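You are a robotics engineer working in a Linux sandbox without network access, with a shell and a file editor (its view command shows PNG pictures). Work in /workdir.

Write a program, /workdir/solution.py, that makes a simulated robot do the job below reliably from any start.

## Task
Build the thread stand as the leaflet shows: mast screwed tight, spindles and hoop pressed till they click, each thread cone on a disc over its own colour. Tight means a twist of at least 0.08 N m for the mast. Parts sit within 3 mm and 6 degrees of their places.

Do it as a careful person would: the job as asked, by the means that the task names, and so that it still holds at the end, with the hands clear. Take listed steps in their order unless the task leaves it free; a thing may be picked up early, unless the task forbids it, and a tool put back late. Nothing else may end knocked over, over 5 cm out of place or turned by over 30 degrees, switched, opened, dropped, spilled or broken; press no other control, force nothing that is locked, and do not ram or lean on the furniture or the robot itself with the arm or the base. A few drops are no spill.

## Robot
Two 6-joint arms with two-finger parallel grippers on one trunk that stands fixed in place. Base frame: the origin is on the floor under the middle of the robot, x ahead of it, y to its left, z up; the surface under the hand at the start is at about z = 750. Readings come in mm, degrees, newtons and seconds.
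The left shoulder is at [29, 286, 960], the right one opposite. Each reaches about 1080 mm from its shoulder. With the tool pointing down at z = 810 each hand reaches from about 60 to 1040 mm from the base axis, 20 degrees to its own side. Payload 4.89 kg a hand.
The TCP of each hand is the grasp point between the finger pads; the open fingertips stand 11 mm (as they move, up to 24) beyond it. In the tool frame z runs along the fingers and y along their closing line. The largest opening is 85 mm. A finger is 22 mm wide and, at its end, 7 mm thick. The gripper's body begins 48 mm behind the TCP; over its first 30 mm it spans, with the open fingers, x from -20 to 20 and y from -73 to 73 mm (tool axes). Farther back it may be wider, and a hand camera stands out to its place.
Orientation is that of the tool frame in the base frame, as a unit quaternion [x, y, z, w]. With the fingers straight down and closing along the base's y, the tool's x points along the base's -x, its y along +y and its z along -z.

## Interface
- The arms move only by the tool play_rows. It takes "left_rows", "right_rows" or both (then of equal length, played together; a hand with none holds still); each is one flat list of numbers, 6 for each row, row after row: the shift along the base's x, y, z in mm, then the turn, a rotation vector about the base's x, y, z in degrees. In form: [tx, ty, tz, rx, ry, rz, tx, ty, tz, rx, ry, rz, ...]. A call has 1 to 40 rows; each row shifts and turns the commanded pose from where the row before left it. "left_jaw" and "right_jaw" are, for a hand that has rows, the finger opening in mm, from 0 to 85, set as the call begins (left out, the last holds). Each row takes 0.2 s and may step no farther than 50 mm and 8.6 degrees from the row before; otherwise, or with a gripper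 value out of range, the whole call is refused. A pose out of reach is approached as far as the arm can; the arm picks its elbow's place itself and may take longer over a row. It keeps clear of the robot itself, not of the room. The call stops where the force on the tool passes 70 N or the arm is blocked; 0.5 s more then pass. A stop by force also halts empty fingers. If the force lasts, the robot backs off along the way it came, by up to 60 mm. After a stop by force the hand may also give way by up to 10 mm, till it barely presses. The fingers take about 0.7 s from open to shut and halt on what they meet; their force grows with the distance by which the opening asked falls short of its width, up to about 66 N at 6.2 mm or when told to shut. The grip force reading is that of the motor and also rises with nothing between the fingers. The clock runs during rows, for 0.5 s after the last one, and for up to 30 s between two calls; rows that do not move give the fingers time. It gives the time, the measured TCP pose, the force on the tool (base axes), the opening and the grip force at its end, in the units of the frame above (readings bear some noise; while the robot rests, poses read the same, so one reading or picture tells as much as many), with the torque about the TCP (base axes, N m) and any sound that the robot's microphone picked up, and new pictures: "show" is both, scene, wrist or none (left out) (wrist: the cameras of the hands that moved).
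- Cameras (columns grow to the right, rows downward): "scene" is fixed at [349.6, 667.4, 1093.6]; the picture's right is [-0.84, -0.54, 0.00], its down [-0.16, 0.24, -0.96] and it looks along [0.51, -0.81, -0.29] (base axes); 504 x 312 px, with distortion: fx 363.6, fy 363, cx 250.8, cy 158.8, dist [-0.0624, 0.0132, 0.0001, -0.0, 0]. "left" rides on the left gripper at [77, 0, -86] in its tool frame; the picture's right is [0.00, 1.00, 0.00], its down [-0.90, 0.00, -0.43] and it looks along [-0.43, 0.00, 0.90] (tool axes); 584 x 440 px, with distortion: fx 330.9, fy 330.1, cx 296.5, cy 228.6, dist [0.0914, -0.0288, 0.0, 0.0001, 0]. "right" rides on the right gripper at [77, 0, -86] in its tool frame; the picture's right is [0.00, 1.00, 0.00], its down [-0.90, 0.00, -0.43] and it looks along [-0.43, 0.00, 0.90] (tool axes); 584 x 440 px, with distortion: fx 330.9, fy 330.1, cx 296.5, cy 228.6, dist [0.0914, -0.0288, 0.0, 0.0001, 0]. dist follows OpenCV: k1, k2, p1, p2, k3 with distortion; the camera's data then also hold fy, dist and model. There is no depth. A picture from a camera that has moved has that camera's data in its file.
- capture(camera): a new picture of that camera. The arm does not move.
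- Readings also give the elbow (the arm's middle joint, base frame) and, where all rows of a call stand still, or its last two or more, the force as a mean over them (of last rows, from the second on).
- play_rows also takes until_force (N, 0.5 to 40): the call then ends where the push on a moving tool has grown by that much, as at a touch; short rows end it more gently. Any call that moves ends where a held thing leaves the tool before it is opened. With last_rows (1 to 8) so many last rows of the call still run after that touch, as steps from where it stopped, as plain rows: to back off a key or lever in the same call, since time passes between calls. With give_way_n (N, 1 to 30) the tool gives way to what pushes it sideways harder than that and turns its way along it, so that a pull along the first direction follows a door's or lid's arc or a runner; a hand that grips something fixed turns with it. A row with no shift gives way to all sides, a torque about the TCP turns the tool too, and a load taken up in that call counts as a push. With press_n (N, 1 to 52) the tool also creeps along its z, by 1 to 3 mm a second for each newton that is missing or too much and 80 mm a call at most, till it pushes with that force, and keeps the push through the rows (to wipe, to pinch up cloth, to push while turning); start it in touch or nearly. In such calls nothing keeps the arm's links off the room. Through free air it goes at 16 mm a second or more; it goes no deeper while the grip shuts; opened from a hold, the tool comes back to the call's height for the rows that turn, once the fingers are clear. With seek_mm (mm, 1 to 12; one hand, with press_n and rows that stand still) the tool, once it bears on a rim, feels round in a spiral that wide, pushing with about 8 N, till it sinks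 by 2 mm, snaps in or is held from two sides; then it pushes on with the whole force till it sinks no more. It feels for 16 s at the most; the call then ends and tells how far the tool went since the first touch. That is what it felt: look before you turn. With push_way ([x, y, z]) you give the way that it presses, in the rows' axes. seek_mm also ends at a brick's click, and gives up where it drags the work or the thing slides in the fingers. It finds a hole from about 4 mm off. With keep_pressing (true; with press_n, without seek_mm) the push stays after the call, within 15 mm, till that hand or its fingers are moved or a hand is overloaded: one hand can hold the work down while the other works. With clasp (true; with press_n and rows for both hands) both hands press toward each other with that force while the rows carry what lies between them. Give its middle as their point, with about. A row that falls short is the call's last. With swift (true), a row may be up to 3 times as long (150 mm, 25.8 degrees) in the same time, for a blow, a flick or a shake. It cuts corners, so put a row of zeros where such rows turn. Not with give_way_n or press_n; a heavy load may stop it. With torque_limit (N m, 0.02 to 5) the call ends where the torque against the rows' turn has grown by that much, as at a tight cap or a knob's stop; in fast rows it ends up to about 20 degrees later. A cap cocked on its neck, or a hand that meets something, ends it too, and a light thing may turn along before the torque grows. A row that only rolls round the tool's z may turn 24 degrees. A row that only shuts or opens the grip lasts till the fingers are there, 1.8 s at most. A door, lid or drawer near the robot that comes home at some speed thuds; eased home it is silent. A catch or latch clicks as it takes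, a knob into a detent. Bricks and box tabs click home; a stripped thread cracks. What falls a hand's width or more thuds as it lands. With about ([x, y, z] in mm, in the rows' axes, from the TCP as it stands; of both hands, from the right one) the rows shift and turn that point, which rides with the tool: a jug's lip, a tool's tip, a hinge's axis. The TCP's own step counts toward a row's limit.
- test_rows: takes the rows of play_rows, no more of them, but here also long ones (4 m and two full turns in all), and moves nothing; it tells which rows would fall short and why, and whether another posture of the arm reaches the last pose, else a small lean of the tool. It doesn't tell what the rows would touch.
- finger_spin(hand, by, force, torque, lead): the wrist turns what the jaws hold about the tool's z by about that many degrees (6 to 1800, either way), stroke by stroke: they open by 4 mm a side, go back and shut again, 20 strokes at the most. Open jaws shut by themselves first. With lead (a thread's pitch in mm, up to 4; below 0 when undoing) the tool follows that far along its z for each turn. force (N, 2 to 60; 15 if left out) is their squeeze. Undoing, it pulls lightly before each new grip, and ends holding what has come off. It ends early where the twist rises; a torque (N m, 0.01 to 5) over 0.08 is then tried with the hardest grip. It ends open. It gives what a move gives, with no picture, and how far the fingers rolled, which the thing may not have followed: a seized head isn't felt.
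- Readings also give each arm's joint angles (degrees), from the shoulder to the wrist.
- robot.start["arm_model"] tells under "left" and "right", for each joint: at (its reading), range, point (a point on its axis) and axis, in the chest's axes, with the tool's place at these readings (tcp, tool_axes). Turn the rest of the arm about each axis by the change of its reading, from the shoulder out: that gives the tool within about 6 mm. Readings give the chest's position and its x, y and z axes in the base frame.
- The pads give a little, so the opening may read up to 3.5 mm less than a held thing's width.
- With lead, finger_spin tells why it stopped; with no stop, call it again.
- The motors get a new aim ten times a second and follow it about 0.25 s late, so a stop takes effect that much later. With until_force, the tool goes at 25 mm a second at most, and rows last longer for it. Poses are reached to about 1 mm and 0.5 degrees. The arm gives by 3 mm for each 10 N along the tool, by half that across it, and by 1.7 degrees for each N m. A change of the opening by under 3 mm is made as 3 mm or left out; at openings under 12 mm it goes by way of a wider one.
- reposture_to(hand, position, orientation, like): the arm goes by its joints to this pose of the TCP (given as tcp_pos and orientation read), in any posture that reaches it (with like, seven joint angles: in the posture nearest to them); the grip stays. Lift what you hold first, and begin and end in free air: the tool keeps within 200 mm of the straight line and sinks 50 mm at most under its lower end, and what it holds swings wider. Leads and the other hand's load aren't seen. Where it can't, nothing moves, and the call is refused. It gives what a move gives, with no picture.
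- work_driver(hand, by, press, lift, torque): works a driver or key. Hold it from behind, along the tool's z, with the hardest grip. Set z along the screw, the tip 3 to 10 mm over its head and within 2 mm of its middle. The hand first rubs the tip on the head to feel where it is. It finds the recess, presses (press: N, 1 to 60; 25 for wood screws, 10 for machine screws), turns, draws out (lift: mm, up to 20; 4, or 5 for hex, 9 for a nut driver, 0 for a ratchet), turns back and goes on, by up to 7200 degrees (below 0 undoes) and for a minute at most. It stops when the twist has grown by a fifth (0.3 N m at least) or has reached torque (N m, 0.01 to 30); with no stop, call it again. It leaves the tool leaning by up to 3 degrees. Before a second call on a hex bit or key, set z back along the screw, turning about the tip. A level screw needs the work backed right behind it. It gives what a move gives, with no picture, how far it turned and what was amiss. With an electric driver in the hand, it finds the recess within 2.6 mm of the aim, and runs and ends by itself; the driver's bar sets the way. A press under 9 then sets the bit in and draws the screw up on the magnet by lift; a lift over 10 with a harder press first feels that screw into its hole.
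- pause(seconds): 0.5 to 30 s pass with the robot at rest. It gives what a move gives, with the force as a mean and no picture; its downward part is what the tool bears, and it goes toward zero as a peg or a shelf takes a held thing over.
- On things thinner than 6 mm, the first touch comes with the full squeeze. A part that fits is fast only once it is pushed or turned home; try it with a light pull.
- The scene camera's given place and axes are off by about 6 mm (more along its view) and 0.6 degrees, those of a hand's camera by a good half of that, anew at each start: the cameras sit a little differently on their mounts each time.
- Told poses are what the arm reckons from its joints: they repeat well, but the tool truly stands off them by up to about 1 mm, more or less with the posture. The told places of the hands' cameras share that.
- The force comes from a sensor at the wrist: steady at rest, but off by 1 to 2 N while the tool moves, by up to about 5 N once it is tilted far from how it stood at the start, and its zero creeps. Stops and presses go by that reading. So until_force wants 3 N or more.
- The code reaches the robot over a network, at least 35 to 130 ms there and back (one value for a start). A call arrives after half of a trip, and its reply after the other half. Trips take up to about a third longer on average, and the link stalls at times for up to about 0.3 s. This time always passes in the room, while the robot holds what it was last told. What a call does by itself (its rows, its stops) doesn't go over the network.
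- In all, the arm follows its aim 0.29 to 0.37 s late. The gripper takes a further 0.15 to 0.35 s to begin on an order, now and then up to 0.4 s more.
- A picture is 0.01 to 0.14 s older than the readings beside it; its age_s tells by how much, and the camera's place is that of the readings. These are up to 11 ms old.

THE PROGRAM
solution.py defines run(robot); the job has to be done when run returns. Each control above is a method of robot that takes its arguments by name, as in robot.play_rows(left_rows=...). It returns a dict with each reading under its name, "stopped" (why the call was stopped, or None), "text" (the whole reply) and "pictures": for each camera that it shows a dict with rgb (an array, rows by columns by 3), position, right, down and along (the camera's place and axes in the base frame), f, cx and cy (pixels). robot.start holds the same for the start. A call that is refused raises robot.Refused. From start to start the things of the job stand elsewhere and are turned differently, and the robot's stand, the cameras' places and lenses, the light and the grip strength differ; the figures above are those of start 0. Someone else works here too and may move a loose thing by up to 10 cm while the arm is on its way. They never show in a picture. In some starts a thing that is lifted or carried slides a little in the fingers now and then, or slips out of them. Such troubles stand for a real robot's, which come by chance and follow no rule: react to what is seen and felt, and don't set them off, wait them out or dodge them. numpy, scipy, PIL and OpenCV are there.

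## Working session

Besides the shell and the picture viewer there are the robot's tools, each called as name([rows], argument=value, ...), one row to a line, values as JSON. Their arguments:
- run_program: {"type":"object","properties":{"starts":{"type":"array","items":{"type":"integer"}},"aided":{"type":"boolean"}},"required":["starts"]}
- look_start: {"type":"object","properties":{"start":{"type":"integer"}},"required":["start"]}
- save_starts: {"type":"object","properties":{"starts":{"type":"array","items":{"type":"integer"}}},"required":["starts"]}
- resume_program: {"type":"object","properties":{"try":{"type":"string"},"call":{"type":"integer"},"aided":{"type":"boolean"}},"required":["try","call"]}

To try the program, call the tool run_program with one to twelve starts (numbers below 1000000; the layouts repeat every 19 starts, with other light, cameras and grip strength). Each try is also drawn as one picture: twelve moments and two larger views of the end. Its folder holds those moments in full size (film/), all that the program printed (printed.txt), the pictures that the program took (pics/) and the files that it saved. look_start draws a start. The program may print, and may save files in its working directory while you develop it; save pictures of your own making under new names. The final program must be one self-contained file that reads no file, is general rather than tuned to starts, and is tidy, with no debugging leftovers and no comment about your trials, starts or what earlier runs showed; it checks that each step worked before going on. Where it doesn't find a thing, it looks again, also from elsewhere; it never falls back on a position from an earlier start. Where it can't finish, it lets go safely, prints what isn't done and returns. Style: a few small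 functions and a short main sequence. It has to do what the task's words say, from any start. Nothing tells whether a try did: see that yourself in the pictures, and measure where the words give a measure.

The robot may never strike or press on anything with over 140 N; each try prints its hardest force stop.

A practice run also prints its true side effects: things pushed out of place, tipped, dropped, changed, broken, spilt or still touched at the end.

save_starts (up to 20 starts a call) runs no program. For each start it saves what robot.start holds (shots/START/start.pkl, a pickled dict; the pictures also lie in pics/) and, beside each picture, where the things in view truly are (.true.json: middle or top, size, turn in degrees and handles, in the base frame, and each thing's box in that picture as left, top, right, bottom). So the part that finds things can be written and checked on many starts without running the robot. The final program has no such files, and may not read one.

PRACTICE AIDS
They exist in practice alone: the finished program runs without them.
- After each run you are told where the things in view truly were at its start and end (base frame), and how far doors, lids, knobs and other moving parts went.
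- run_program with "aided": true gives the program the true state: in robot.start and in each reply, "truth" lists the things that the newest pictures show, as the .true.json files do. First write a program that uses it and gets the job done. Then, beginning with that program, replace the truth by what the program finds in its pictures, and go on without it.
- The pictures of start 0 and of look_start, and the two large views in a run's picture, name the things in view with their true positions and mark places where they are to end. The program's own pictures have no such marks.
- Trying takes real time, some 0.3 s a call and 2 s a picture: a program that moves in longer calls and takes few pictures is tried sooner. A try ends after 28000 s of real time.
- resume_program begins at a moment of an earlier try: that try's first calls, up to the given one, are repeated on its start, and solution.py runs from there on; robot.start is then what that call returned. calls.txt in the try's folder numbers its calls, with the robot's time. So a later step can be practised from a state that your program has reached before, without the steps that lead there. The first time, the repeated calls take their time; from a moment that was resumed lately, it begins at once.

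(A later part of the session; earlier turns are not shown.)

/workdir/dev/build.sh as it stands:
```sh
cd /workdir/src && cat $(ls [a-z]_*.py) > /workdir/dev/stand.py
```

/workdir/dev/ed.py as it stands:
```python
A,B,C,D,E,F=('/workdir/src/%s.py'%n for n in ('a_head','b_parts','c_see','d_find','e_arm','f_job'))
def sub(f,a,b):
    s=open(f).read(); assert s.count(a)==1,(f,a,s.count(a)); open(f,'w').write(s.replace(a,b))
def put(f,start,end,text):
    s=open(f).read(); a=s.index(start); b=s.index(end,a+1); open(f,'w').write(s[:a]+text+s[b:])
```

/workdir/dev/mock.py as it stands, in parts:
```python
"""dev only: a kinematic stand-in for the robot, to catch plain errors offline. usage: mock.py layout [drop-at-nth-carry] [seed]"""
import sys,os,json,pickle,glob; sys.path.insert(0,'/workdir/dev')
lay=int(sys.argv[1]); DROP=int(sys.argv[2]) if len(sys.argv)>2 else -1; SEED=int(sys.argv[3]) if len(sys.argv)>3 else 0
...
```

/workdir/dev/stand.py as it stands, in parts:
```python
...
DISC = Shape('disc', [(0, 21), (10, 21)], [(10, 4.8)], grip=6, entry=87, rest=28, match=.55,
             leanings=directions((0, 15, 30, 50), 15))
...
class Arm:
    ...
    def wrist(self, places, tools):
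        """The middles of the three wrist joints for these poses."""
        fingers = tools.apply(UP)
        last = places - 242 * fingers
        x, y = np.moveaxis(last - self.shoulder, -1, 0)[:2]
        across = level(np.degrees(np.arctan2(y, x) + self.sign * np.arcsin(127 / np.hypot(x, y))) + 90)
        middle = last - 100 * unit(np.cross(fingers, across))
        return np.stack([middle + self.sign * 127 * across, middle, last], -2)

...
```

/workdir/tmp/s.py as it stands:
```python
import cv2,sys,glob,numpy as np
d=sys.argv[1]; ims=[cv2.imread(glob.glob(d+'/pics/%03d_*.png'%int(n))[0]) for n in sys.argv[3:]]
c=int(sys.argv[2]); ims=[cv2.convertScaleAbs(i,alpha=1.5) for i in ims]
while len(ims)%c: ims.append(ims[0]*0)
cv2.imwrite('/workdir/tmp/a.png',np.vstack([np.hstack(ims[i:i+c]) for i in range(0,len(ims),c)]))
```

```bash
cd /workdir && sed -n 1,350p src/f_job.py
```

```text
# ---------------------------------------------------------------- knowing where things are

CAMERA, SIGHT = np.array([77, 0, -86]), unit(np.array([-.43, 0, .9]))
WIDE = (-45, 35, 370), (0, 18, 390), (45, 35, 370)
CLOSE = (-100, 28, 250), (-45, 38, 250), (0, 45, 270), (0, 8, 250), (45, 38, 250), (100, 28, 250)
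COUNTS = {MAST: 1, SPINDLE: 6, DISC: 6, CONE: 6, HOOP: 1}


class Work:
    """The arms, the base, the parts mounted on it (in its axes) and the loose parts.

    layout holds x and y of points on the job's things as first seen. blocked are tool poses at which a
    grasp failed, missed are parts that it went for in vain, and rounds counts the fruitless searches.
    """

    def __init__(self, robot):
        self.arms = [Arm(robot, 'right'), Arm(robot, 'left')]
        self.busy, self.base, self.layout, self.attempt, self.rounds = self.arms[0], None, None, 0, 0
        self.mounted, self.loose, self.blocked, self.missed = [], [], [], []

    def parts(self):
        return [part.carried(self.base.pose) for part in self.mounted] + self.loose

    def is_known(self, part):
        """Whether a match is a known part, a socket, or what twice turned out not to be there."""
        phantoms = [missed for missed in self.missed if sum(overlap(missed, other) for other in self.missed) > 1]
        sockets = [Part(CONE, self.base.points(socket)) for socket in SOCKETS if part.shape is SPINDLE and lean(part.axis) < 45]
        return any(overlap(part, other) for other in self.parts() + phantoms + sockets)

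    def could_be(self, part):
        """Beyond the job's things, where the leaflet shows its likeness, a part can only lie flat or stand without a holder."""
        if self.layout is None or (lean(part.axis) < 3 and part.shape is not SPINDLE):
            return True
        is_among = (part.middle[:2] > self.layout.min(0) - 25).all() and (part.middle[:2] < self.layout.max(0) + 25).all()
        return is_among or (abs(lean(part.axis) - 92) < 12 and part.cloud()[:, 2].min() < TABLE + 6)

    def admit(self, parts, views, colours):
        """Takes those matches for loose parts that the pictures bear out, the best first; less strictly after fruitless searches."""
        for part in sorted(parts, key=lambda part: -likeness(part.outline, views)):
            if self.missing(part.shape) and not self.is_known(part) and self.could_be(part) and is_real(part, views, .035 * self.rounds):
                part.colour = cone_colour(part, views, colours) if part.shape is CONE else None
                if part.colour is None or part.colour not in [other.colour for other in self.parts()]:
                    self.loose.append(part)

    def missing(self, shape):
        return COUNTS[shape] - sum(part.shape is shape for part in self.mounted + self.loose)

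    def has_clicked(self):
        return any(arm.clicked for arm in self.arms)

    def other(self, arm):
        return self.arms[arm is self.arms[0]]

    def nearest_arm(self, place):
        return min(self.arms, key=lambda arm: np.linalg.norm(arm.shoulder - place))

    def cloud(self, without=None):
        """Points on the things that a hand has to keep clear of."""
        if self.base is None:
            return np.zeros((1, 3))
        sockets = [self.base.points(circle(socket + 27 * UP, 10, 16)[0]) for socket in SOCKETS]
        return np.vstack(sockets + [part.cloud() for part in [self.base] + self.parts() if part is not without])

    def is_at_base(self, part):
        return np.linalg.norm(part.middle - self.base.middle) < 130

    def floor(self, part, spot):
        """How low the fingers may go at a spot beside a part."""
        is_over_base = np.hypot(*(spot - self.base.foot)[:2]) < BASE.radius
        return max(part.cloud()[:, 2].min(), TABLE + PLATE * is_over_base)

    def park(self, arm):
        if np.linalg.norm(arm.pose[0] - arm.parking) > 10:
            arm.travel((arm.parking, pointing(0)), self.cloud())

    def go(self, arm, pose, jaw=None):
        """Takes a hand to a pose. The other gets out of its way, unless it holds something out."""
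        other = self.other(arm)
        if not other.load:
            self.park(other)
        self.busy = arm
        arm.travel(pose, np.vstack([self.cloud(), other.cloud()]), jaw)

    def view(self, arm, target, heading, pitch, distance):
        """A picture of a place from a heading, pitch degrees off the vertical, from that distance or where there is room."""
        tools = pointing(np.full(10, heading), pitch - 25.5)
        places = target - tools.apply(CAMERA + np.outer(distance + 20 * np.arange(10), SIGHT))
        places = np.array([arm.within_reach(pose)[0] for pose in zip(places, tools)])
        nearest = np.argmax(np.minimum(arm.room(places, tools, 85, self.cloud(), arm.load), 30))
        return self.look_from(arm, (places[nearest], tools[nearest]))

    def look_from(self, arm, pose):
        self.go(arm, arm.within_reach(pose), None if arm.load else 85)
        return arm.look()

    def views(self, arm, target, ways):
        """Pictures of a place from these ways, which differ from one attempt to the next."""
        aside = (0, 0, 20, -20)[self.attempt % 4]
        return [self.view(arm, target, heading + aside, pitch, distance) for heading, pitch, distance in ways]

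    def masked(self, views):
        """The views without the known parts that stand tall."""
        tall = [part for part in self.parts() if part.shape.height > 50 and lean(part.axis) < 45]
        return [view.without(tall) for view in views]


def check_base(work, arm, view, base):
    """Fits the base anew in a picture, near where it is thought to be; False if it is not there."""
    view = view.without([part.carried(base.pose) for part in work.mounted] + ([arm.held] if arm.load else []))
    base = refine(Part(BASE, [*base.foot[:2], TABLE], base.rotation), [view], freedom(3, 3, 0, 0, 0, 1), (6, 4, 2.5, 1.5))
    if is_seen(base, [view], BASE.match):
        work.base = base
    return work.base is base


def seek_base(work, arm):
    """Looks for the base from one place after another; it keeps the turn that its colours give it."""
    last = work.base or Part(BASE, [780, 0, TABLE])
    for shift, heading in (((0, 0), 0), ((0, 120), 30), ((0, -120), -30), ((130, 0), 0), ((-130, 0), 0)):
        view = work.view(arm, last.foot + [*shift, 0], heading, 28, 440)
        if check_base(work, arm, view, find_base(view, last.rotation)):
            if arm.colours is not None:
                work.base = max((work.base.turned(angle) for angle in range(0, 360, 60)),
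                                key=lambda base: (tint(patch_colours(base, [view])) * tint(arm.colours)).sum())
            return
    raise Trouble('the base is nowhere to be seen')


def measure_base(work, arm, is_near):
    """Calibrates the arm's camera on the base: from all round or, when it is near, by rolling the hand above it."""
    seek_base(work, arm)
    if is_near:
        poses = [(work.base.foot + height * UP, pointing(way * heading)) for height, way in ((260, 1), (150, -1)) for heading in (-120, 0, 120)]
        views = [work.look_from(arm, pose) for pose in poses]
    else:
        views = [work.view(arm, work.base.foot + 10 * level(heading), heading, pitch, distance)
                 for heading, pitch, distance in ((-90, 25.5, 350), (-20, 45, 400), (20, 10, 330), (90, 25.5, 350))]
    base, mount = calibrate(work.base, arm.mount, views, .1 if is_near else 1)
    if not all(is_seen(base, [view], .55) for view in views):
        raise Trouble('the base cannot be measured')
    work.base, arm.mount, arm.colours = base, mount, patch_colours(base, views)
    arm.steel = colour_at(base.points(circle(BASE.height * UP, 9, 20)[0]), views)


def find_parts(work, arm, shape, views, centre):
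    """Finds missing parts of a shape round a place: first those that stand, then those that lean."""
    work.admit(resting_parts(shape, views, centre, work.missing(shape), shape.floors, UP[None]), views, arm.colours)
    floors = shape.floors if shape in RODS else (TABLE, TRAY, TABLE + PLATE)
    for colour in set(range(6)) - {part.colour for part in work.parts()} if shape is CONE else [None]:
        if work.missing(shape):
            signs = [(view, view.signs(None if colour is None else arm.colours[colour])) for view in views]
            count = work.missing(shape) if colour is None else 1
            work.admit(resting_parts(shape, views, centre, count, floors, shape.leanings, signs), views, arm.colours)


def find_lying(work, arm, shape, views, centre):
    """Takes a close look from all sides at whatever may be a missing rod that lies round a place."""
    for rod in lying_rods(shape, views, centre):
        if work.missing(shape) and not work.is_known(rod):
            close = work.masked(work.views(arm, rod.middle, CLOSE))
            work.admit([settle_rod(rod, close)], close, arm.colours)


def search(work, shapes, place):
    """Looks at a place, and then at others ever farther off, till all loose parts of these shapes are known."""
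    others = work.base.foot + grid([-100, 120], [-440, -220, 0, 220, 440], [0])
    for centre in [place, *sorted(others, key=lambda other: np.linalg.norm(other - place))]:
        if not any(map(work.missing, shapes)):
            return
        arm = work.nearest_arm(centre)
        views = work.views(arm, centre + [30, 0, 40], WIDE)
        for shape in filter(work.missing, shapes):
            find_parts(work, arm, shape, work.masked(views) if shape in RODS else views, centre)
        for shape in filter(work.missing, filter(RODS.__contains__, shapes)):
            find_lying(work, arm, shape, work.masked(views), centre)
    work.missed, work.rounds = [], work.rounds + 1


def survey(work):
    """Finds the parts on both sides of the base."""
    search(work, [DISC, CONE], work.base.foot + [-60, 235, 0])
    search(work, [MAST, SPINDLE, HOOP], work.base.foot + [-60, -225, 0])
    work.layout = work.cloud()[:, :2]


# ---------------------------------------------------------------- choosing grasps

def tool_for(part, held, angle=0):
    """The tool pose that brings a held part to where part is, turned about its axis by an angle."""
    tool = part.rotation * spin(angle) * held.rotation.inv()
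    return part.foot - tool.apply(held.foot), tool


def overhang(work, places, tools, opening):
    """How far the low parts of the hand stand out beyond the job's things, where there may be others."""
    x, y, z = np.moveaxis(places[..., None] + tools.as_matrix() @ lattice(hand_boxes(opening)).T, 1, 0)
    low, high = work.layout.min(0), work.layout.max(0)
    beyond = np.max([x - high[0] - 25, y - high[1] + 10, low[1] - y + 10, 0 * x], 0)
    return np.minimum(beyond, np.maximum(TABLE + 140 - z, 0) * 2).max(1)


def awkwardness(work, arm, poses, opening, cloud, rise):
    """For each pose a cost that is infinite if it, or the way up or back from it, is out of reach or has no room."""
    places, tools = poses
    cost = np.abs(heading_of(tools)) / 60 + lean(-tools.apply(UP)) / 8 + overhang(work, places, tools, opening) / 2
    for place, tool in work.blocked:
        apart = np.min([(tools * (tool * spin(flip)).inv()).magnitude() for flip in (0, 180)], 0)
        cost += 40 * np.exp(-(apart / .6) ** 2) * (np.linalg.norm(places - place, axis=1) < 50)
    able = np.all([arm.reaches(places + away, tools) for away in (0, rise * UP, -70 * tools.apply(UP))], 0)
    if able.any():
        room = arm.room(places[able], tools[able], opening, cloud)
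        cost[able] += np.where(room > 1, 2 * np.maximum(12 - room, 0), np.inf)
    return np.where(able, cost, np.inf)


def best_grasp(work, arm, part, grip, tilt, cloud, play=PLAY):
    """The cost of the best grasp at a height on a part, with the fingers so tilted to its axis, and the part in that grasp."""
    shape = part.shape
    tools = swing(part.axis) * pointing(bearing(part.axis) + np.arange(0, 360, 15), tilt)
    fingers, spot = tools.apply(UP), part.foot + grip * part.axis
    places = spot - (fingertip(shape.width) - min(12, grip - 1)) * fingers
    tips = lattice([box for opening in (shape.width, shape.width + play) for box in hand_boxes(opening)[:2]])
    sunk = work.floor(part, spot) + .5 - places[:, 2] - (tools.as_matrix()[:, 2] @ tips.T).min(1)
    shallow = np.maximum(sunk, 0) / np.maximum(-fingers[:, 2], .1)
    places -= shallow[:, None] * fingers
    cost = np.where(shallow < min(12, grip - 1) - 1, shallow, np.inf)
    cost += awkwardness(work, arm, (places, tools), shape.width + play, cloud, 50)
    best = np.argmin(cost)
    return cost[best], part.carried(inverse((places[best], tools[best])))


def best_placing(work, arm, held, goal, cloud, opening=None):
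    """The cost of the best way to bring a held part to a goal, and the tool's pose for it."""
    places, tools = tool_for(goal, held, np.arange(0., 360, held.shape.period))
    opening = held.shape.width + PLAY if opening is None else opening
    cost = awkwardness(work, arm, (places, tools), opening, cloud, held.shape.entry + 25)
    best = np.argmin(cost)
    return cost[best], (places[best], tools[best])


def resting(work, seat):
    return seat.raised(seat.shape.rest).carried(work.base.pose)


def held_out(work, arm, held):
    """Where an arm holds a part out for the other to take it by its top, so that both hands lean alike."""
    axis = turn([arm.sign * (180 - lean(held.axis)) / 2, 0, 0]).apply(UP)
    return Part(held.shape, [work.base.foot[0] - 60, 0, 1020] - axis * held.shape.height / 2, swing(axis))


def plan(work, part, seat):
    """The arm and the grasp that suit best to take a part, and whether it is then handed over; or None."""
    shape, cloud, best = part.shape, work.cloud(without=part), (np.inf, None)
    grasps = [(tilt / 2, shape.grip, tilt) for tilt in (0, 8, 16, 25, 35, 45)]
    grasps += [(10 + 3 * k + abs(tilt - 90) / 5, waist, tilt) for k, waist in enumerate(shape.waists) for tilt in (90, 75, 105, 118)
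               if lean(part.axis) > 25]
    for (cost, grip, tilt), way, arm in itertools.product(sorted(grasps), (1, -1), work.arms):
        by_side = tilt > 45
        cost += 10 * (arm is not work.nearest_arm(part.foot))
        if cost < best[0]:
            grasping, held = best_grasp(work, arm, part, grip, way * tilt, cloud)
            cost += grasping
        if cost < best[0]:
            cost += best_placing(work, arm, held, held_out(work, arm, held) if by_side else resting(work, seat), cloud)[0]
            best = min(best, (cost, (arm, held, by_side)), key=lambda option: option[0])
    return best[1]


def low_tips(tools, opening, share):
    """The ways from the TCP to the fingertips' low side: to their corner where a share of their slope is enough for that."""
    aside = np.clip(-tools.as_matrix()[:, 2, :2] / share, -1, 1) * [11, 9 * (opening == 0)]
    return tools.apply(np.c_[aside, np.full(len(tools), fingertip(opening))])


def best_pinch(work, part):
    """The arm, grasp and opening with which just the fingers' corners get at a part best, anywhere on it; or None."""
    shape, cloud, best = part.shape, work.cloud(without=part), (np.inf, None)
    heading, tilt, roll = grid(bearing(part.axis) + np.arange(0, 360, 7.5), np.arange(-56, 57, 7), [0, -12, 12]).T
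    tools = spin(heading) * turn(np.outer(roll, [1, 0, 0])) * pointing(0, tilt)
    tools = tools[np.abs(tools.apply([0, 1, 0]) @ part.axis) * shape.height < 2]
    for height, play, arm in itertools.product(np.arange(5, shape.height, 8), (PLAY, 9), work.arms):
        spot, width = part.foot + height * part.axis, 2 * np.interp(height, *shape.profile.T)
        flanges = part.cloud()[np.hypot(*shape.cloud[:, :2].T) > width / 2 + 1.5]
        depth = np.minimum(6, spot[2] - work.floor(part, spot) - .5 - np.abs(tools.apply([0, width / 2 + 4, 0])[:, 2]))
        places = spot - low_tips(tools, width, .2) - np.outer(depth, UP)
        can_hold = (depth > 2.5) & (width > shape.width - 2.5) & (arm.room(places, tools, width, flanges) > 1.5)
        cost = awkwardness(work, arm, (places, tools), width + play, cloud, 50) + np.where(can_hold, -3 * depth, np.inf)
        cost += abs(height - shape.height / 2) / 4 + width - play
        k = np.argmin(cost)
        best = min(best, (cost[k], (arm, part.carried(inverse((places[k], tools[k]))), width + play)), key=lambda option: option[0])
    return best[1]


def free_place(work, arm, part):
    """A tool pose near where a held part lay at which it lies clear of everything, and not by the table's edge."""
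    x, y, heading = grid(np.arange(-100, 181, 20), np.arange(-300, 301, 20), np.arange(0, 360, 45)).T
    tools = spin(heading) * arm.origin[1]
    places = np.c_[work.base.foot[0] + x, work.base.foot[1] + y, 0 * x + part.middle[2]] - tools.apply(arm.load.middle)
    cloud = np.vstack([work.cloud(), np.c_[work.layout, np.full(len(work.layout), part.middle[2])]])[::3]
    cost = np.hypot(x, y) / 20 + np.maximum(-x, 0) / 4 + 2 * np.maximum(35 - arm.room(places, tools, arm.opening, cloud, arm.load), 0)
    best = np.argmin(cost + awkwardness(work, arm, (places, tools), arm.opening + PLAY, cloud, 50))
    return places[best], tools[best]


# ---------------------------------------------------------------- taking and placing

def recheck(part, view, radius):
    """The part as a close picture shows it, near where it was; a lying rod is only corrected sideways."""
    is_lying_rod = part.shape in RODS and lean(part.axis) > 45
    ways = unit(np.cross(UP, [part.axis])) if is_lying_rod else np.eye(2, 3)
    shifts = grid(*[np.arange(-radius, radius + 1)] * len(ways)) @ ways
    axes = np.tile(part.axis, (len(shifts), 1))
    score = scores(part.shape, part.foot + shifts, axes, [view]) - .01 * np.linalg.norm(shifts, axis=1)
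    if is_lying_rod:
        score += steel_scores(rod_probes(part.shape), part.middle + shifts, axes, [view])
    seen = refine(part.moved(np.r_[shifts[np.argmax(score)], 0, 0, 0]), [view], np.pad(2 * ways, ((0, 0), (0, 3))), (2.5, 1.5))
    if score.max() < .4 and not is_seen(seen, [view]):
        raise Trouble(f'the {part.shape.name} is not where it was')
    return seen


def take(work, arm, part, held, opening):
    """Grips a loose part as planned and lifts it."""
    work.blocked.append(tool_for(part, held))
    work.go(arm, backed(tool_for(part, held), 70), opening)
    work.loose.remove(part)
    work.missed.append(Part(part.shape, *part.pose))
    part = recheck(part, arm.look(), 9)
    pose = tool_for(part, held)
    arm.follow([backed(pose, 62), pose], 4.5, until_force=5)
    if np.linalg.norm(arm.pose[0] - pose[0]) > (9 if lean(part.axis) > 70 else 3):
        work.missed.pop()
        raise Trouble(f'the hand met something on its way to the {part.shape.name}')
    arm.grip(recheck(part, arm.look(), 3).carried(inverse(arm.pose)))
    out = part.axis if lean(part.axis) < 30 else UP
    if arm.feel((arm.origin[0] + 14 * out, arm.origin[1]), force=12):
        arm.load = None
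        raise Trouble(f'the {part.shape.name} is stuck')
    work.missed.clear()
    work.blocked.pop()
    arm.move(raised(arm.pose, 30), arm.within_reach(raised(arm.pose, part.shape.lift - 14)), step=20)


def has_slid(arm, view):
    return fit_load(arm.load, [view.riding()])[1] > .12


def measure_load(work, arm):
    """Finds out how the load sits in the fingers, from pictures against several backgrounds."""
    views = []
```

```bash
cd /workdir && sed -n 351,690p src/f_job.py
```

```text
    for height in (0, 30, 60):
        work.go(arm, arm.within_reach(raised(arm.origin, arm.load.shape.lift + height)))
        views.append(arm.look().riding())
    arm.load = fit_load(arm.load, views)[0]


def hand_over(work, giver):
    """Passes a part that is held by its side to the other hand, which takes it by its top."""
    taker, shape = work.other(giver), giver.load.shape
    work.go(giver, best_placing(work, giver, giver.load, held_out(work, giver, giver.load), work.cloud())[1])
    for play in (2.5 * PLAY, 1.7 * PLAY, PLAY):
        cost, held = best_grasp(work, taker, giver.held, shape.grip, 0, np.vstack([work.cloud(), giver.cloud()]), play)
        if cost < np.inf:
            break
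    work.go(taker, backed(tool_for(giver.held, held), 110), shape.width + play)
    if cost == np.inf or taker.feel(tool_for(giver.held, held)):
        raise Trouble(f'the {shape.name} cannot be handed over')
    taker.grip(held)
    giver.let_go(110)
    measure_load(work, taker)
    taker.origin = taker.within_reach((np.r_[giver.origin[0][:2], TABLE + 140 + shape.grip], pointing(0)))
    return taker


def jams(part, shift, cloud):
    """Whether a part that slides by a shift runs into something that stands as high as it does."""
    heights = part.cloud()[:, 2] + 4
    posts = cloud[(cloud[:, 2] > heights.min()) & (cloud[:, 2] < heights.max())] * [1, 1, 0] + part.middle * UP
    x, y, z = ((posts - part.foot - np.outer(np.linspace(.1, 1, 30), shift)[:, None]) @ part.rotation.as_matrix()).T
    return (np.hypot(x, y) < np.interp(z, *part.shape.profile.T, left=0, right=0) - 2).any()


def pushes(work, arm, part):
    """The ways to push a part along with shut fingers, but not toward the table's edge: as cost, shift, arm and tool pose."""
    heading, tilt, roll = grid(bearing(part.axis) + np.arange(0, 360, 7.5), np.arange(-48, 49, 8), [0, 1]).T
    every = spin(heading) * turn(tilt[:, None] * np.c_[roll, 1 - roll, 0 * roll]) * pointing(0)
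    cloud, others = work.cloud(), work.cloud(without=part)
    for way, gap in itertools.product(level(bearing(part.axis) + np.arange(0, 360, 30 if part.shape is DISC else 90)), (7, 14)):
        spot = part.middle - (((part.middle - part.cloud()) @ way).max() + gap) * way
        places = spot - low_tips(every, 0, .7)
        places[:, 2] = work.floor(part, spot) + 2 - (every.as_matrix()[:, 2] @ lattice(hand_boxes(0)).T).min(1)
        cost = awkwardness(work, arm, (places, every), 0, cloud, 50)
        keep = np.argsort(cost)[:40]
        cost, places, tools = cost[keep], places[keep], every[keep]
        for shift in np.outer(np.arange(10, 81, 10), way):
            cost = np.maximum(cost, awkwardness(work, arm, (places + shift, tools), 0, others, 50))
            best = np.argmin(cost)
            if cost[best] == np.inf or shift[0] < min(work.base.foot[0] - 85 - part.middle[0], 0):
                break
            if np.linalg.norm(shift) > 25:
                yield cost[best] + 60 * jams(part, shift, others), shift, arm, (places[best], tools[best])


def push_out(work, part, seat):
    """Pushes a part that no grasp can get at to where one can, or else as far off the base as it will go."""
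    @functools.lru_cache(None)
    def helps(*shift):
        return plan(work, part.moved(np.r_[.8 * np.array(shift), 0, 0, 0]), seat)

    options = sorted((option for arm in work.arms for option in pushes(work, arm, part)), key=lambda o: o[0] + np.linalg.norm(o[1]) / 5)
    work.loose.remove(part)
    if options:
        farthest = min(options, key=lambda option: option[0] - 3 * np.linalg.norm(part.middle + option[1] - work.base.middle))
        _, shift, arm, pose = next((option for option in options if helps(*option[1])), farthest)
        work.blocked.append(pose)
        work.go(arm, backed(pose, 110), 0)
        arm.follow([backed(pose, 5), raised(pose, -8)], 4.5, until_force=4)
        if np.linalg.norm(arm.pose[0] - pose[0]) < 10:
            arm.move(raised(arm.pose, 1.5))
            arm.feel((arm.pose[0] + shift, pose[1]), force=12)
        arm.move(backed(arm.pose, 60))
        raise Trouble(f'the {part.shape.name} had to be pushed out')


def get_out(work, part, seat):
    """Brings a part that no proper grasp can get at into the open: pinches it to lay it aside, or else pushes it."""
    choice = best_pinch(work, part)
    if choice:
        arm, held, opening = choice
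        take(work, arm, part, held, opening)
        arm.origin = free_place(work, arm, part)
        raise Trouble(f'the {part.shape.name} has to be laid aside')
    if part.shape is DISC or lean(part.axis) > 60:
        push_out(work, part, seat)


def fetch(work, seat):
    """Takes up a part for a seat, first one that lies on the base, then one that stands near; gives the arm that holds it."""
    for arm in work.arms:
        arm.clicked = False
    parts = [part for part in work.loose if part.shape is seat.shape and part.colour == seat.colour]
    for part in sorted(parts, key=lambda part: (not work.is_at_base(part), np.linalg.norm(part.foot - work.base.foot) + 20 * lean(part.axis))):
        choice = plan(work, part, seat)
        if choice:
            arm, held, by_side = choice
            take(work, arm, part, held, part.shape.width + PLAY)
            if by_side:
                return hand_over(work, arm)
            if has_slid(arm, arm.look()):
                measure_load(work, arm)
            return arm
        get_out(work, part, seat)
    raise Trouble(f'there is no {seat.shape.name} to be had')


def hover(work, arm, seat, is_measured):
    """Brings the load just over its seat, checks load and base, and gives the tool pose at which it will rest."""
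    shape = seat.shape
    cost, pose = best_placing(work, arm, arm.load, resting(work, seat), work.cloud())
    if cost == np.inf:
        raise Trouble(f'there is no room to put the {shape.name} on')
    work.go(arm, raised(pose, shape.entry - shape.rest + 20))
    view, expected = arm.look(), resting(work, seat)
    if not is_measured and has_slid(arm, view):
        raise Trouble(f'the {shape.name} has slid in the fingers')
    if not check_base(work, arm, view, work.base):
        seek_base(work, arm)
        raise Trouble('the base has moved')
    return tool_for(resting(work, seat), expected.carried(inverse(pose)))


def thread_bites(arm):
    """Gives the mast a part of a turn and tries it with a light pull."""
    about = (arm.held.foot - arm.pose[0]).tolist()
    arm.play([[0, 0, -1, 0, 0, 0]] + [[0, 0, -.03, 0, 0, -8]] * 15 + [[0] * 6] * 2, about=about)
    return arm.feel(raised(arm.pose, 7), step=1.5, force=9)


def is_caught(arm):
    """Whether the load's foot is held from both sides, as in a hole."""
    side, forces = arm.pose[1].apply([0, 1, 0]), []
    for shift in (3 * side + 2.5 * UP, -6 * side, 3 * side - 2.5 * UP):
        arm.play([np.r_[shift, 0, 0, 0], *np.zeros((2, 6))])
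        forces.append(arm.read('ft_force') @ side)
    return forces[1] - forces[0] > 4.5


def lower(arm, rest):
    """Lowers the load from just over its seat till it rests there; True if it is on."""
    shape, unloaded = arm.load.shape, arm.read('ft_force')
    above = shape.entry - shape.rest
    arm.move(raised(rest, above + 7), raised(rest, above + 6))
    for _ in range(3):
        touched = arm.feel(raised(rest, -6), step=3 if above < 20 else 4.5)
        height = arm.pose[0][2] - rest[0][2]
        arm.relax(unloaded)
        if not 12 < height < above - 10:
            break
        rest = np.r_[arm.pose[0][:2], rest[0][2]], rest[1]
    if shape is MAST:
        return touched and height < 6 and thread_bites(arm)
    if shape in (SPINDLE, HOOP) and touched:
        arm.press(.45 * float(arm.read('finger_force')), 1.8 * (shape is SPINDLE and height > 3))
        return arm.clicked or (is_caught(arm) if shape is SPINDLE else arm.pose[0][2] - rest[0][2] < 5)
    return height < 12 and (touched or shape is DISC)


def put_on(work, arm, seat):
    """Sets the load on its seat and lets go. Where that fails it measures the load and tries a little to each side too.

    What slips out right over its seat counts as mounted until that is checked.
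    """
    for attempt, (radius, count) in enumerate([(0, 0), (1.5, 4), (1.5, 4), (3, 8), (2, 6)]):
        try:
            if attempt:
                measure_load(work, arm)
            rest = hover(work, arm, seat, attempt > 0)
            unloaded = arm.read('ft_force')
            is_down = any(lower(arm, (rest[0] + shift, rest[1])) for shift in [0, *(radius * level(360 * k / count) for k in range(count))])
            if is_down or arm.feel(raised(rest, seat.shape.entry - seat.shape.rest + 20), force=12):
                arm.relax(unloaded)
                work.mounted.append(seat)
                return arm.let_go()
        except Trouble as trouble:
            if not arm.load:
                if seat not in work.mounted and np.hypot(*(arm.pose[0] - resting(work, seat).foot)[:2]) < 20:
                    work.mounted.append(seat)
                raise
            print(f'Trouble: {trouble}.')
    raise Trouble(f'the {seat.shape.name} does not go on')


def press_home(work, arm, seat):
    """Presses on a part's top with shut fingers, unless it has clicked, till it does; False if it is not there."""
    if work.has_clicked():
        return True
    pusher = Part(DISC, (fingertip(0) + seat.shape.height) * UP, pointing(0).inv())
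    pose = best_placing(work, arm, pusher, resting(work, seat).raised(4), work.cloud(), 0)[1]
    work.go(arm, raised(pose, 20), 0)
    for force in (30, 41, 52, 52):
        if not arm.feel(raised(pose, -seat.shape.rest - 8), step=3):
            return False
        arm.press(force, 1.5)
        arm.move(raised(pose, 30 if arm.clicked else 3))
        if arm.clicked:
            return True
    raise Trouble(f'the {seat.shape.name} does not click')


def screw_tight(work, arm, seat):
    """Takes the mast from straight above and turns it till it is tight; False if it is not there."""
    pose = resting(work, seat).foot + 160 * UP, pointing(0)
    work.go(arm, raised(pose, 70), MAST.width + PLAY)
    if arm.feel(pose):
        raise Trouble('the hand met something on its way to the mast')
    arm.jaw(MAST.width - 8)
    if arm.opening < MAST.width - 5:
        return False
    for _ in range(6):
        arm.reply = arm.call('finger_spin', hand=arm.side, by=1800, force=20, torque=.13, lead=1.25)
        if 'torque' in (arm.reply['stopped'] or ''):
            arm.let_go()
            return True
    raise Trouble('the mast does not get tight')


def shows(work, arm, seat, views):
    """Whether the views show a cone on its seat, or a disc, which then hides most of the patch below."""
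    part = seat.carried(work.base.pose)
    if seat.shape is CONE:
        return is_seen(refine(part, views, freedom(1, 1, 1, 1, 1, 0)), views, .44)
    face = part.points(np.vstack([circle(0, radius, 24)[0] for radius in (12, 15, 18)]))
    return colour_share(arm.colours[round(bearing(seat.foot) / 60)], face, work.masked(views)) < .15


def is_on(work, arm, seat):
    """Whether a picture from here, or else pictures from all round, show the part on its seat."""
    if shows(work, arm, seat, [arm.look()]):
        return True
    seek_base(work, arm)
    return shows(work, arm, seat, work.views(arm, work.base.foot + 40 * UP, WIDE))


def mount(work, seat):
    """Brings a part to its seat, unless it is there already, and makes sure of it."""
    if seat not in work.mounted:
        put_on(work, fetch(work, seat), seat)
    make_sure = {MAST: screw_tight, SPINDLE: press_home, HOOP: press_home}.get(seat.shape, is_on)
    if not make_sure(work, work.busy, seat):
        work.mounted.remove(seat)
        raise Trouble(f'the {seat.shape.name} is not on its seat')
    work.rounds = 0


def draw_base_near(work):
    """Slides the base toward the robot, by its boss or its mast, till both hands can work on it from straight above."""
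    height, width = (188, MAST.width) if work.mounted else (41, BASE.width)
    for _ in range(3):
        base, arm = work.base, work.nearest_arm(work.base.foot)
        way = max(base.foot[0] - x - np.sqrt(800 ** 2 - (base.foot[1] - y) ** 2) for x, y, _ in (arm.shoulder for arm in work.arms))
        if way < 12:
            return
        heading = -60 * arm.sign
        poses = [(base.foot + (height + tilt / 5) * UP - tilt / 4 * level(heading), pointing(heading, tilt)) for tilt in range(0, 25, 4)]
        pose = next((pose for pose in poses if arm.reaches(*raised(pose, 20))), poses[-1])
        work.go(arm, backed(pose, 70), width + PLAY)
        if check_base(work, arm, arm.look(), base) and not arm.feel(pose):
            arm.jaw(width - 8)
            arm.move((pose[0] - [way, 0, 0], pose[1]), step=12)
            work.base = base.moved(np.r_[-way, 0, 0, 0, 0, 0])
        arm.let_go()
        seek_base(work, arm)


# ---------------------------------------------------------------- the job

def seats(work):
    """The seats in the base's axes, in the leaflet's order. The hoop's spokes point at red and every second patch.

    Of each kind the far ones come first, so that nothing is carried over its like; cones that lie come last.
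    """
    red = int(np.argmax(tint(work.arms[0].colours) @ [1, -1, -1]))
    is_lying = {part.colour: lean(part.axis) > 45 for part in work.loose}
    from_left = np.argsort(-work.base.points(SOCKETS)[:, 1]).tolist()
    spindles = [Part(SPINDLE, SOCKETS[k] + 16 * UP) for k in from_left]
    discs = [Part(DISC, SOCKETS[k] + 31 * UP) for k in from_left[::-1]]
    cones = [Part(CONE, SOCKETS[k] + 41 * UP, colour=k) for k in sorted(from_left[::-1], key=lambda k: is_lying.get(k, True))]
    return [Part(MAST, 28 * UP), *spindles, *discs, *cones, Part(HOOP, 198 * UP, spin(60. * red))]


def free_hands(work):
    """Lowers what a hand holds, where it was taken or else right here, till it touches; then draws the hands back."""
    for arm in sorted(work.arms, key=lambda arm: bool(arm.load)):
        if arm.load:
            goal, arm.origin = arm.origin, arm.pose
            work.go(arm, arm.within_reach(raised(goal, arm.load.shape.lift)))
            arm.follow([raised(goal, 40), raised(goal, -160)], 4.5, until_force=5)
        if arm.load or arm is work.busy:
            arm.let_go()


def take_stock(work, seat):
    """After a mishap: finds the base and, if the seat is still empty, the loose parts of its shape anew."""
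    place = work.busy.pose[0] * [1, 1, 0] + TABLE * UP
    seek_base(work, work.nearest_arm(work.base.foot))
    if seat not in work.mounted:
        work.loose = [part for part in work.loose if part.shape is not seat.shape or np.linalg.norm(part.foot - place) > 150]
        search(work, [seat.shape], place)
        draw_base_near(work)


def withdraw(work):
    free_hands(work)
    for arm in work.arms:
        work.park(arm)


def insist(work, step, *args):
    """Does a step; where it goes wrong, clears up and does it again. False if it never works."""
    for work.attempt in range(16):
        try:
            if work.attempt:
                free_hands(work)
            if work.attempt and step is mount:
                take_stock(work, *args)
            step(work, *args)
            return True
        except Trouble as trouble:
            print(f'Trouble: {trouble}.')
            if work.rounds > 3:
                break
    return False


def prepare(work):
    """Calibrates the cameras, finds everything and brings the base within easy reach."""
    right, left = work.arms
    steps = [(measure_base, right, False), (measure_base, left, False), (survey,), (draw_base_near,),
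             (measure_base, left, True), (measure_base, right, True)]
    return all(insist(work, *step) for step in steps)


def run(robot):
    work = Work(robot)
    if prepare(work):
        left = list(itertools.dropwhile(lambda seat: insist(work, mount, seat), seats(work)))
        print(f'Not mounted: {", ".join(seat.shape.name for seat in left)}.' if left else 'The stand is built.')
    else:
        print('Nothing is mounted: the base could not be made ready.')
    insist(work, withdraw)
```

```bash
cd /workdir && cat > tmp/e.py <<'EOF'
import sys
sys.path.insert(0,'/workdir/dev')
from ed import *
sub(E,"np.arcsin(127 / np.hypot(x, y))","np.arcsin(127 / np.hypot(x, y).clip(127))")
sub(F,"if part.shape is DISC else 90)), (7, 14)):","if part.shape is DISC else 90)), (7, 14, 22)):")
EOF
python3 tmp/e.py; sh dev/build.sh; (dev/py dev/mock.py 3 2>&1 | tail -8) & (dev/py dev/mock.py 8 9 2>&1 | tail -8); wait
```

```text
  File "/workdir/dev/harness.py", line 31, in play_rows
    return play(**kw)
  File "/workdir/dev/harness.py", line 40, in call
    if r['clock']>CONF.get('limit',3000): raise RuntimeError('cut off')
                                          ^^^^^^^^^^^^^^^^^^^^^^^^^^^^^
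RuntimeError: cut off

layout 3 -1 0 parts 20 mounted 5 FAIL sim 1801 tight 106
  File "/workdir/dev/harness.py", line 31, in play_rows
    return play(**kw)
  File "/workdir/dev/harness.py", line 40, in call
    if r['clock']>CONF.get('limit',3000): raise RuntimeError('cut off')
                                          ^^^^^^^^^^^^^^^^^^^^^^^^^^^^^
RuntimeError: cut off

layout 8 9 0 parts 20 mounted 6 FAIL sim 1801 tight 68
```

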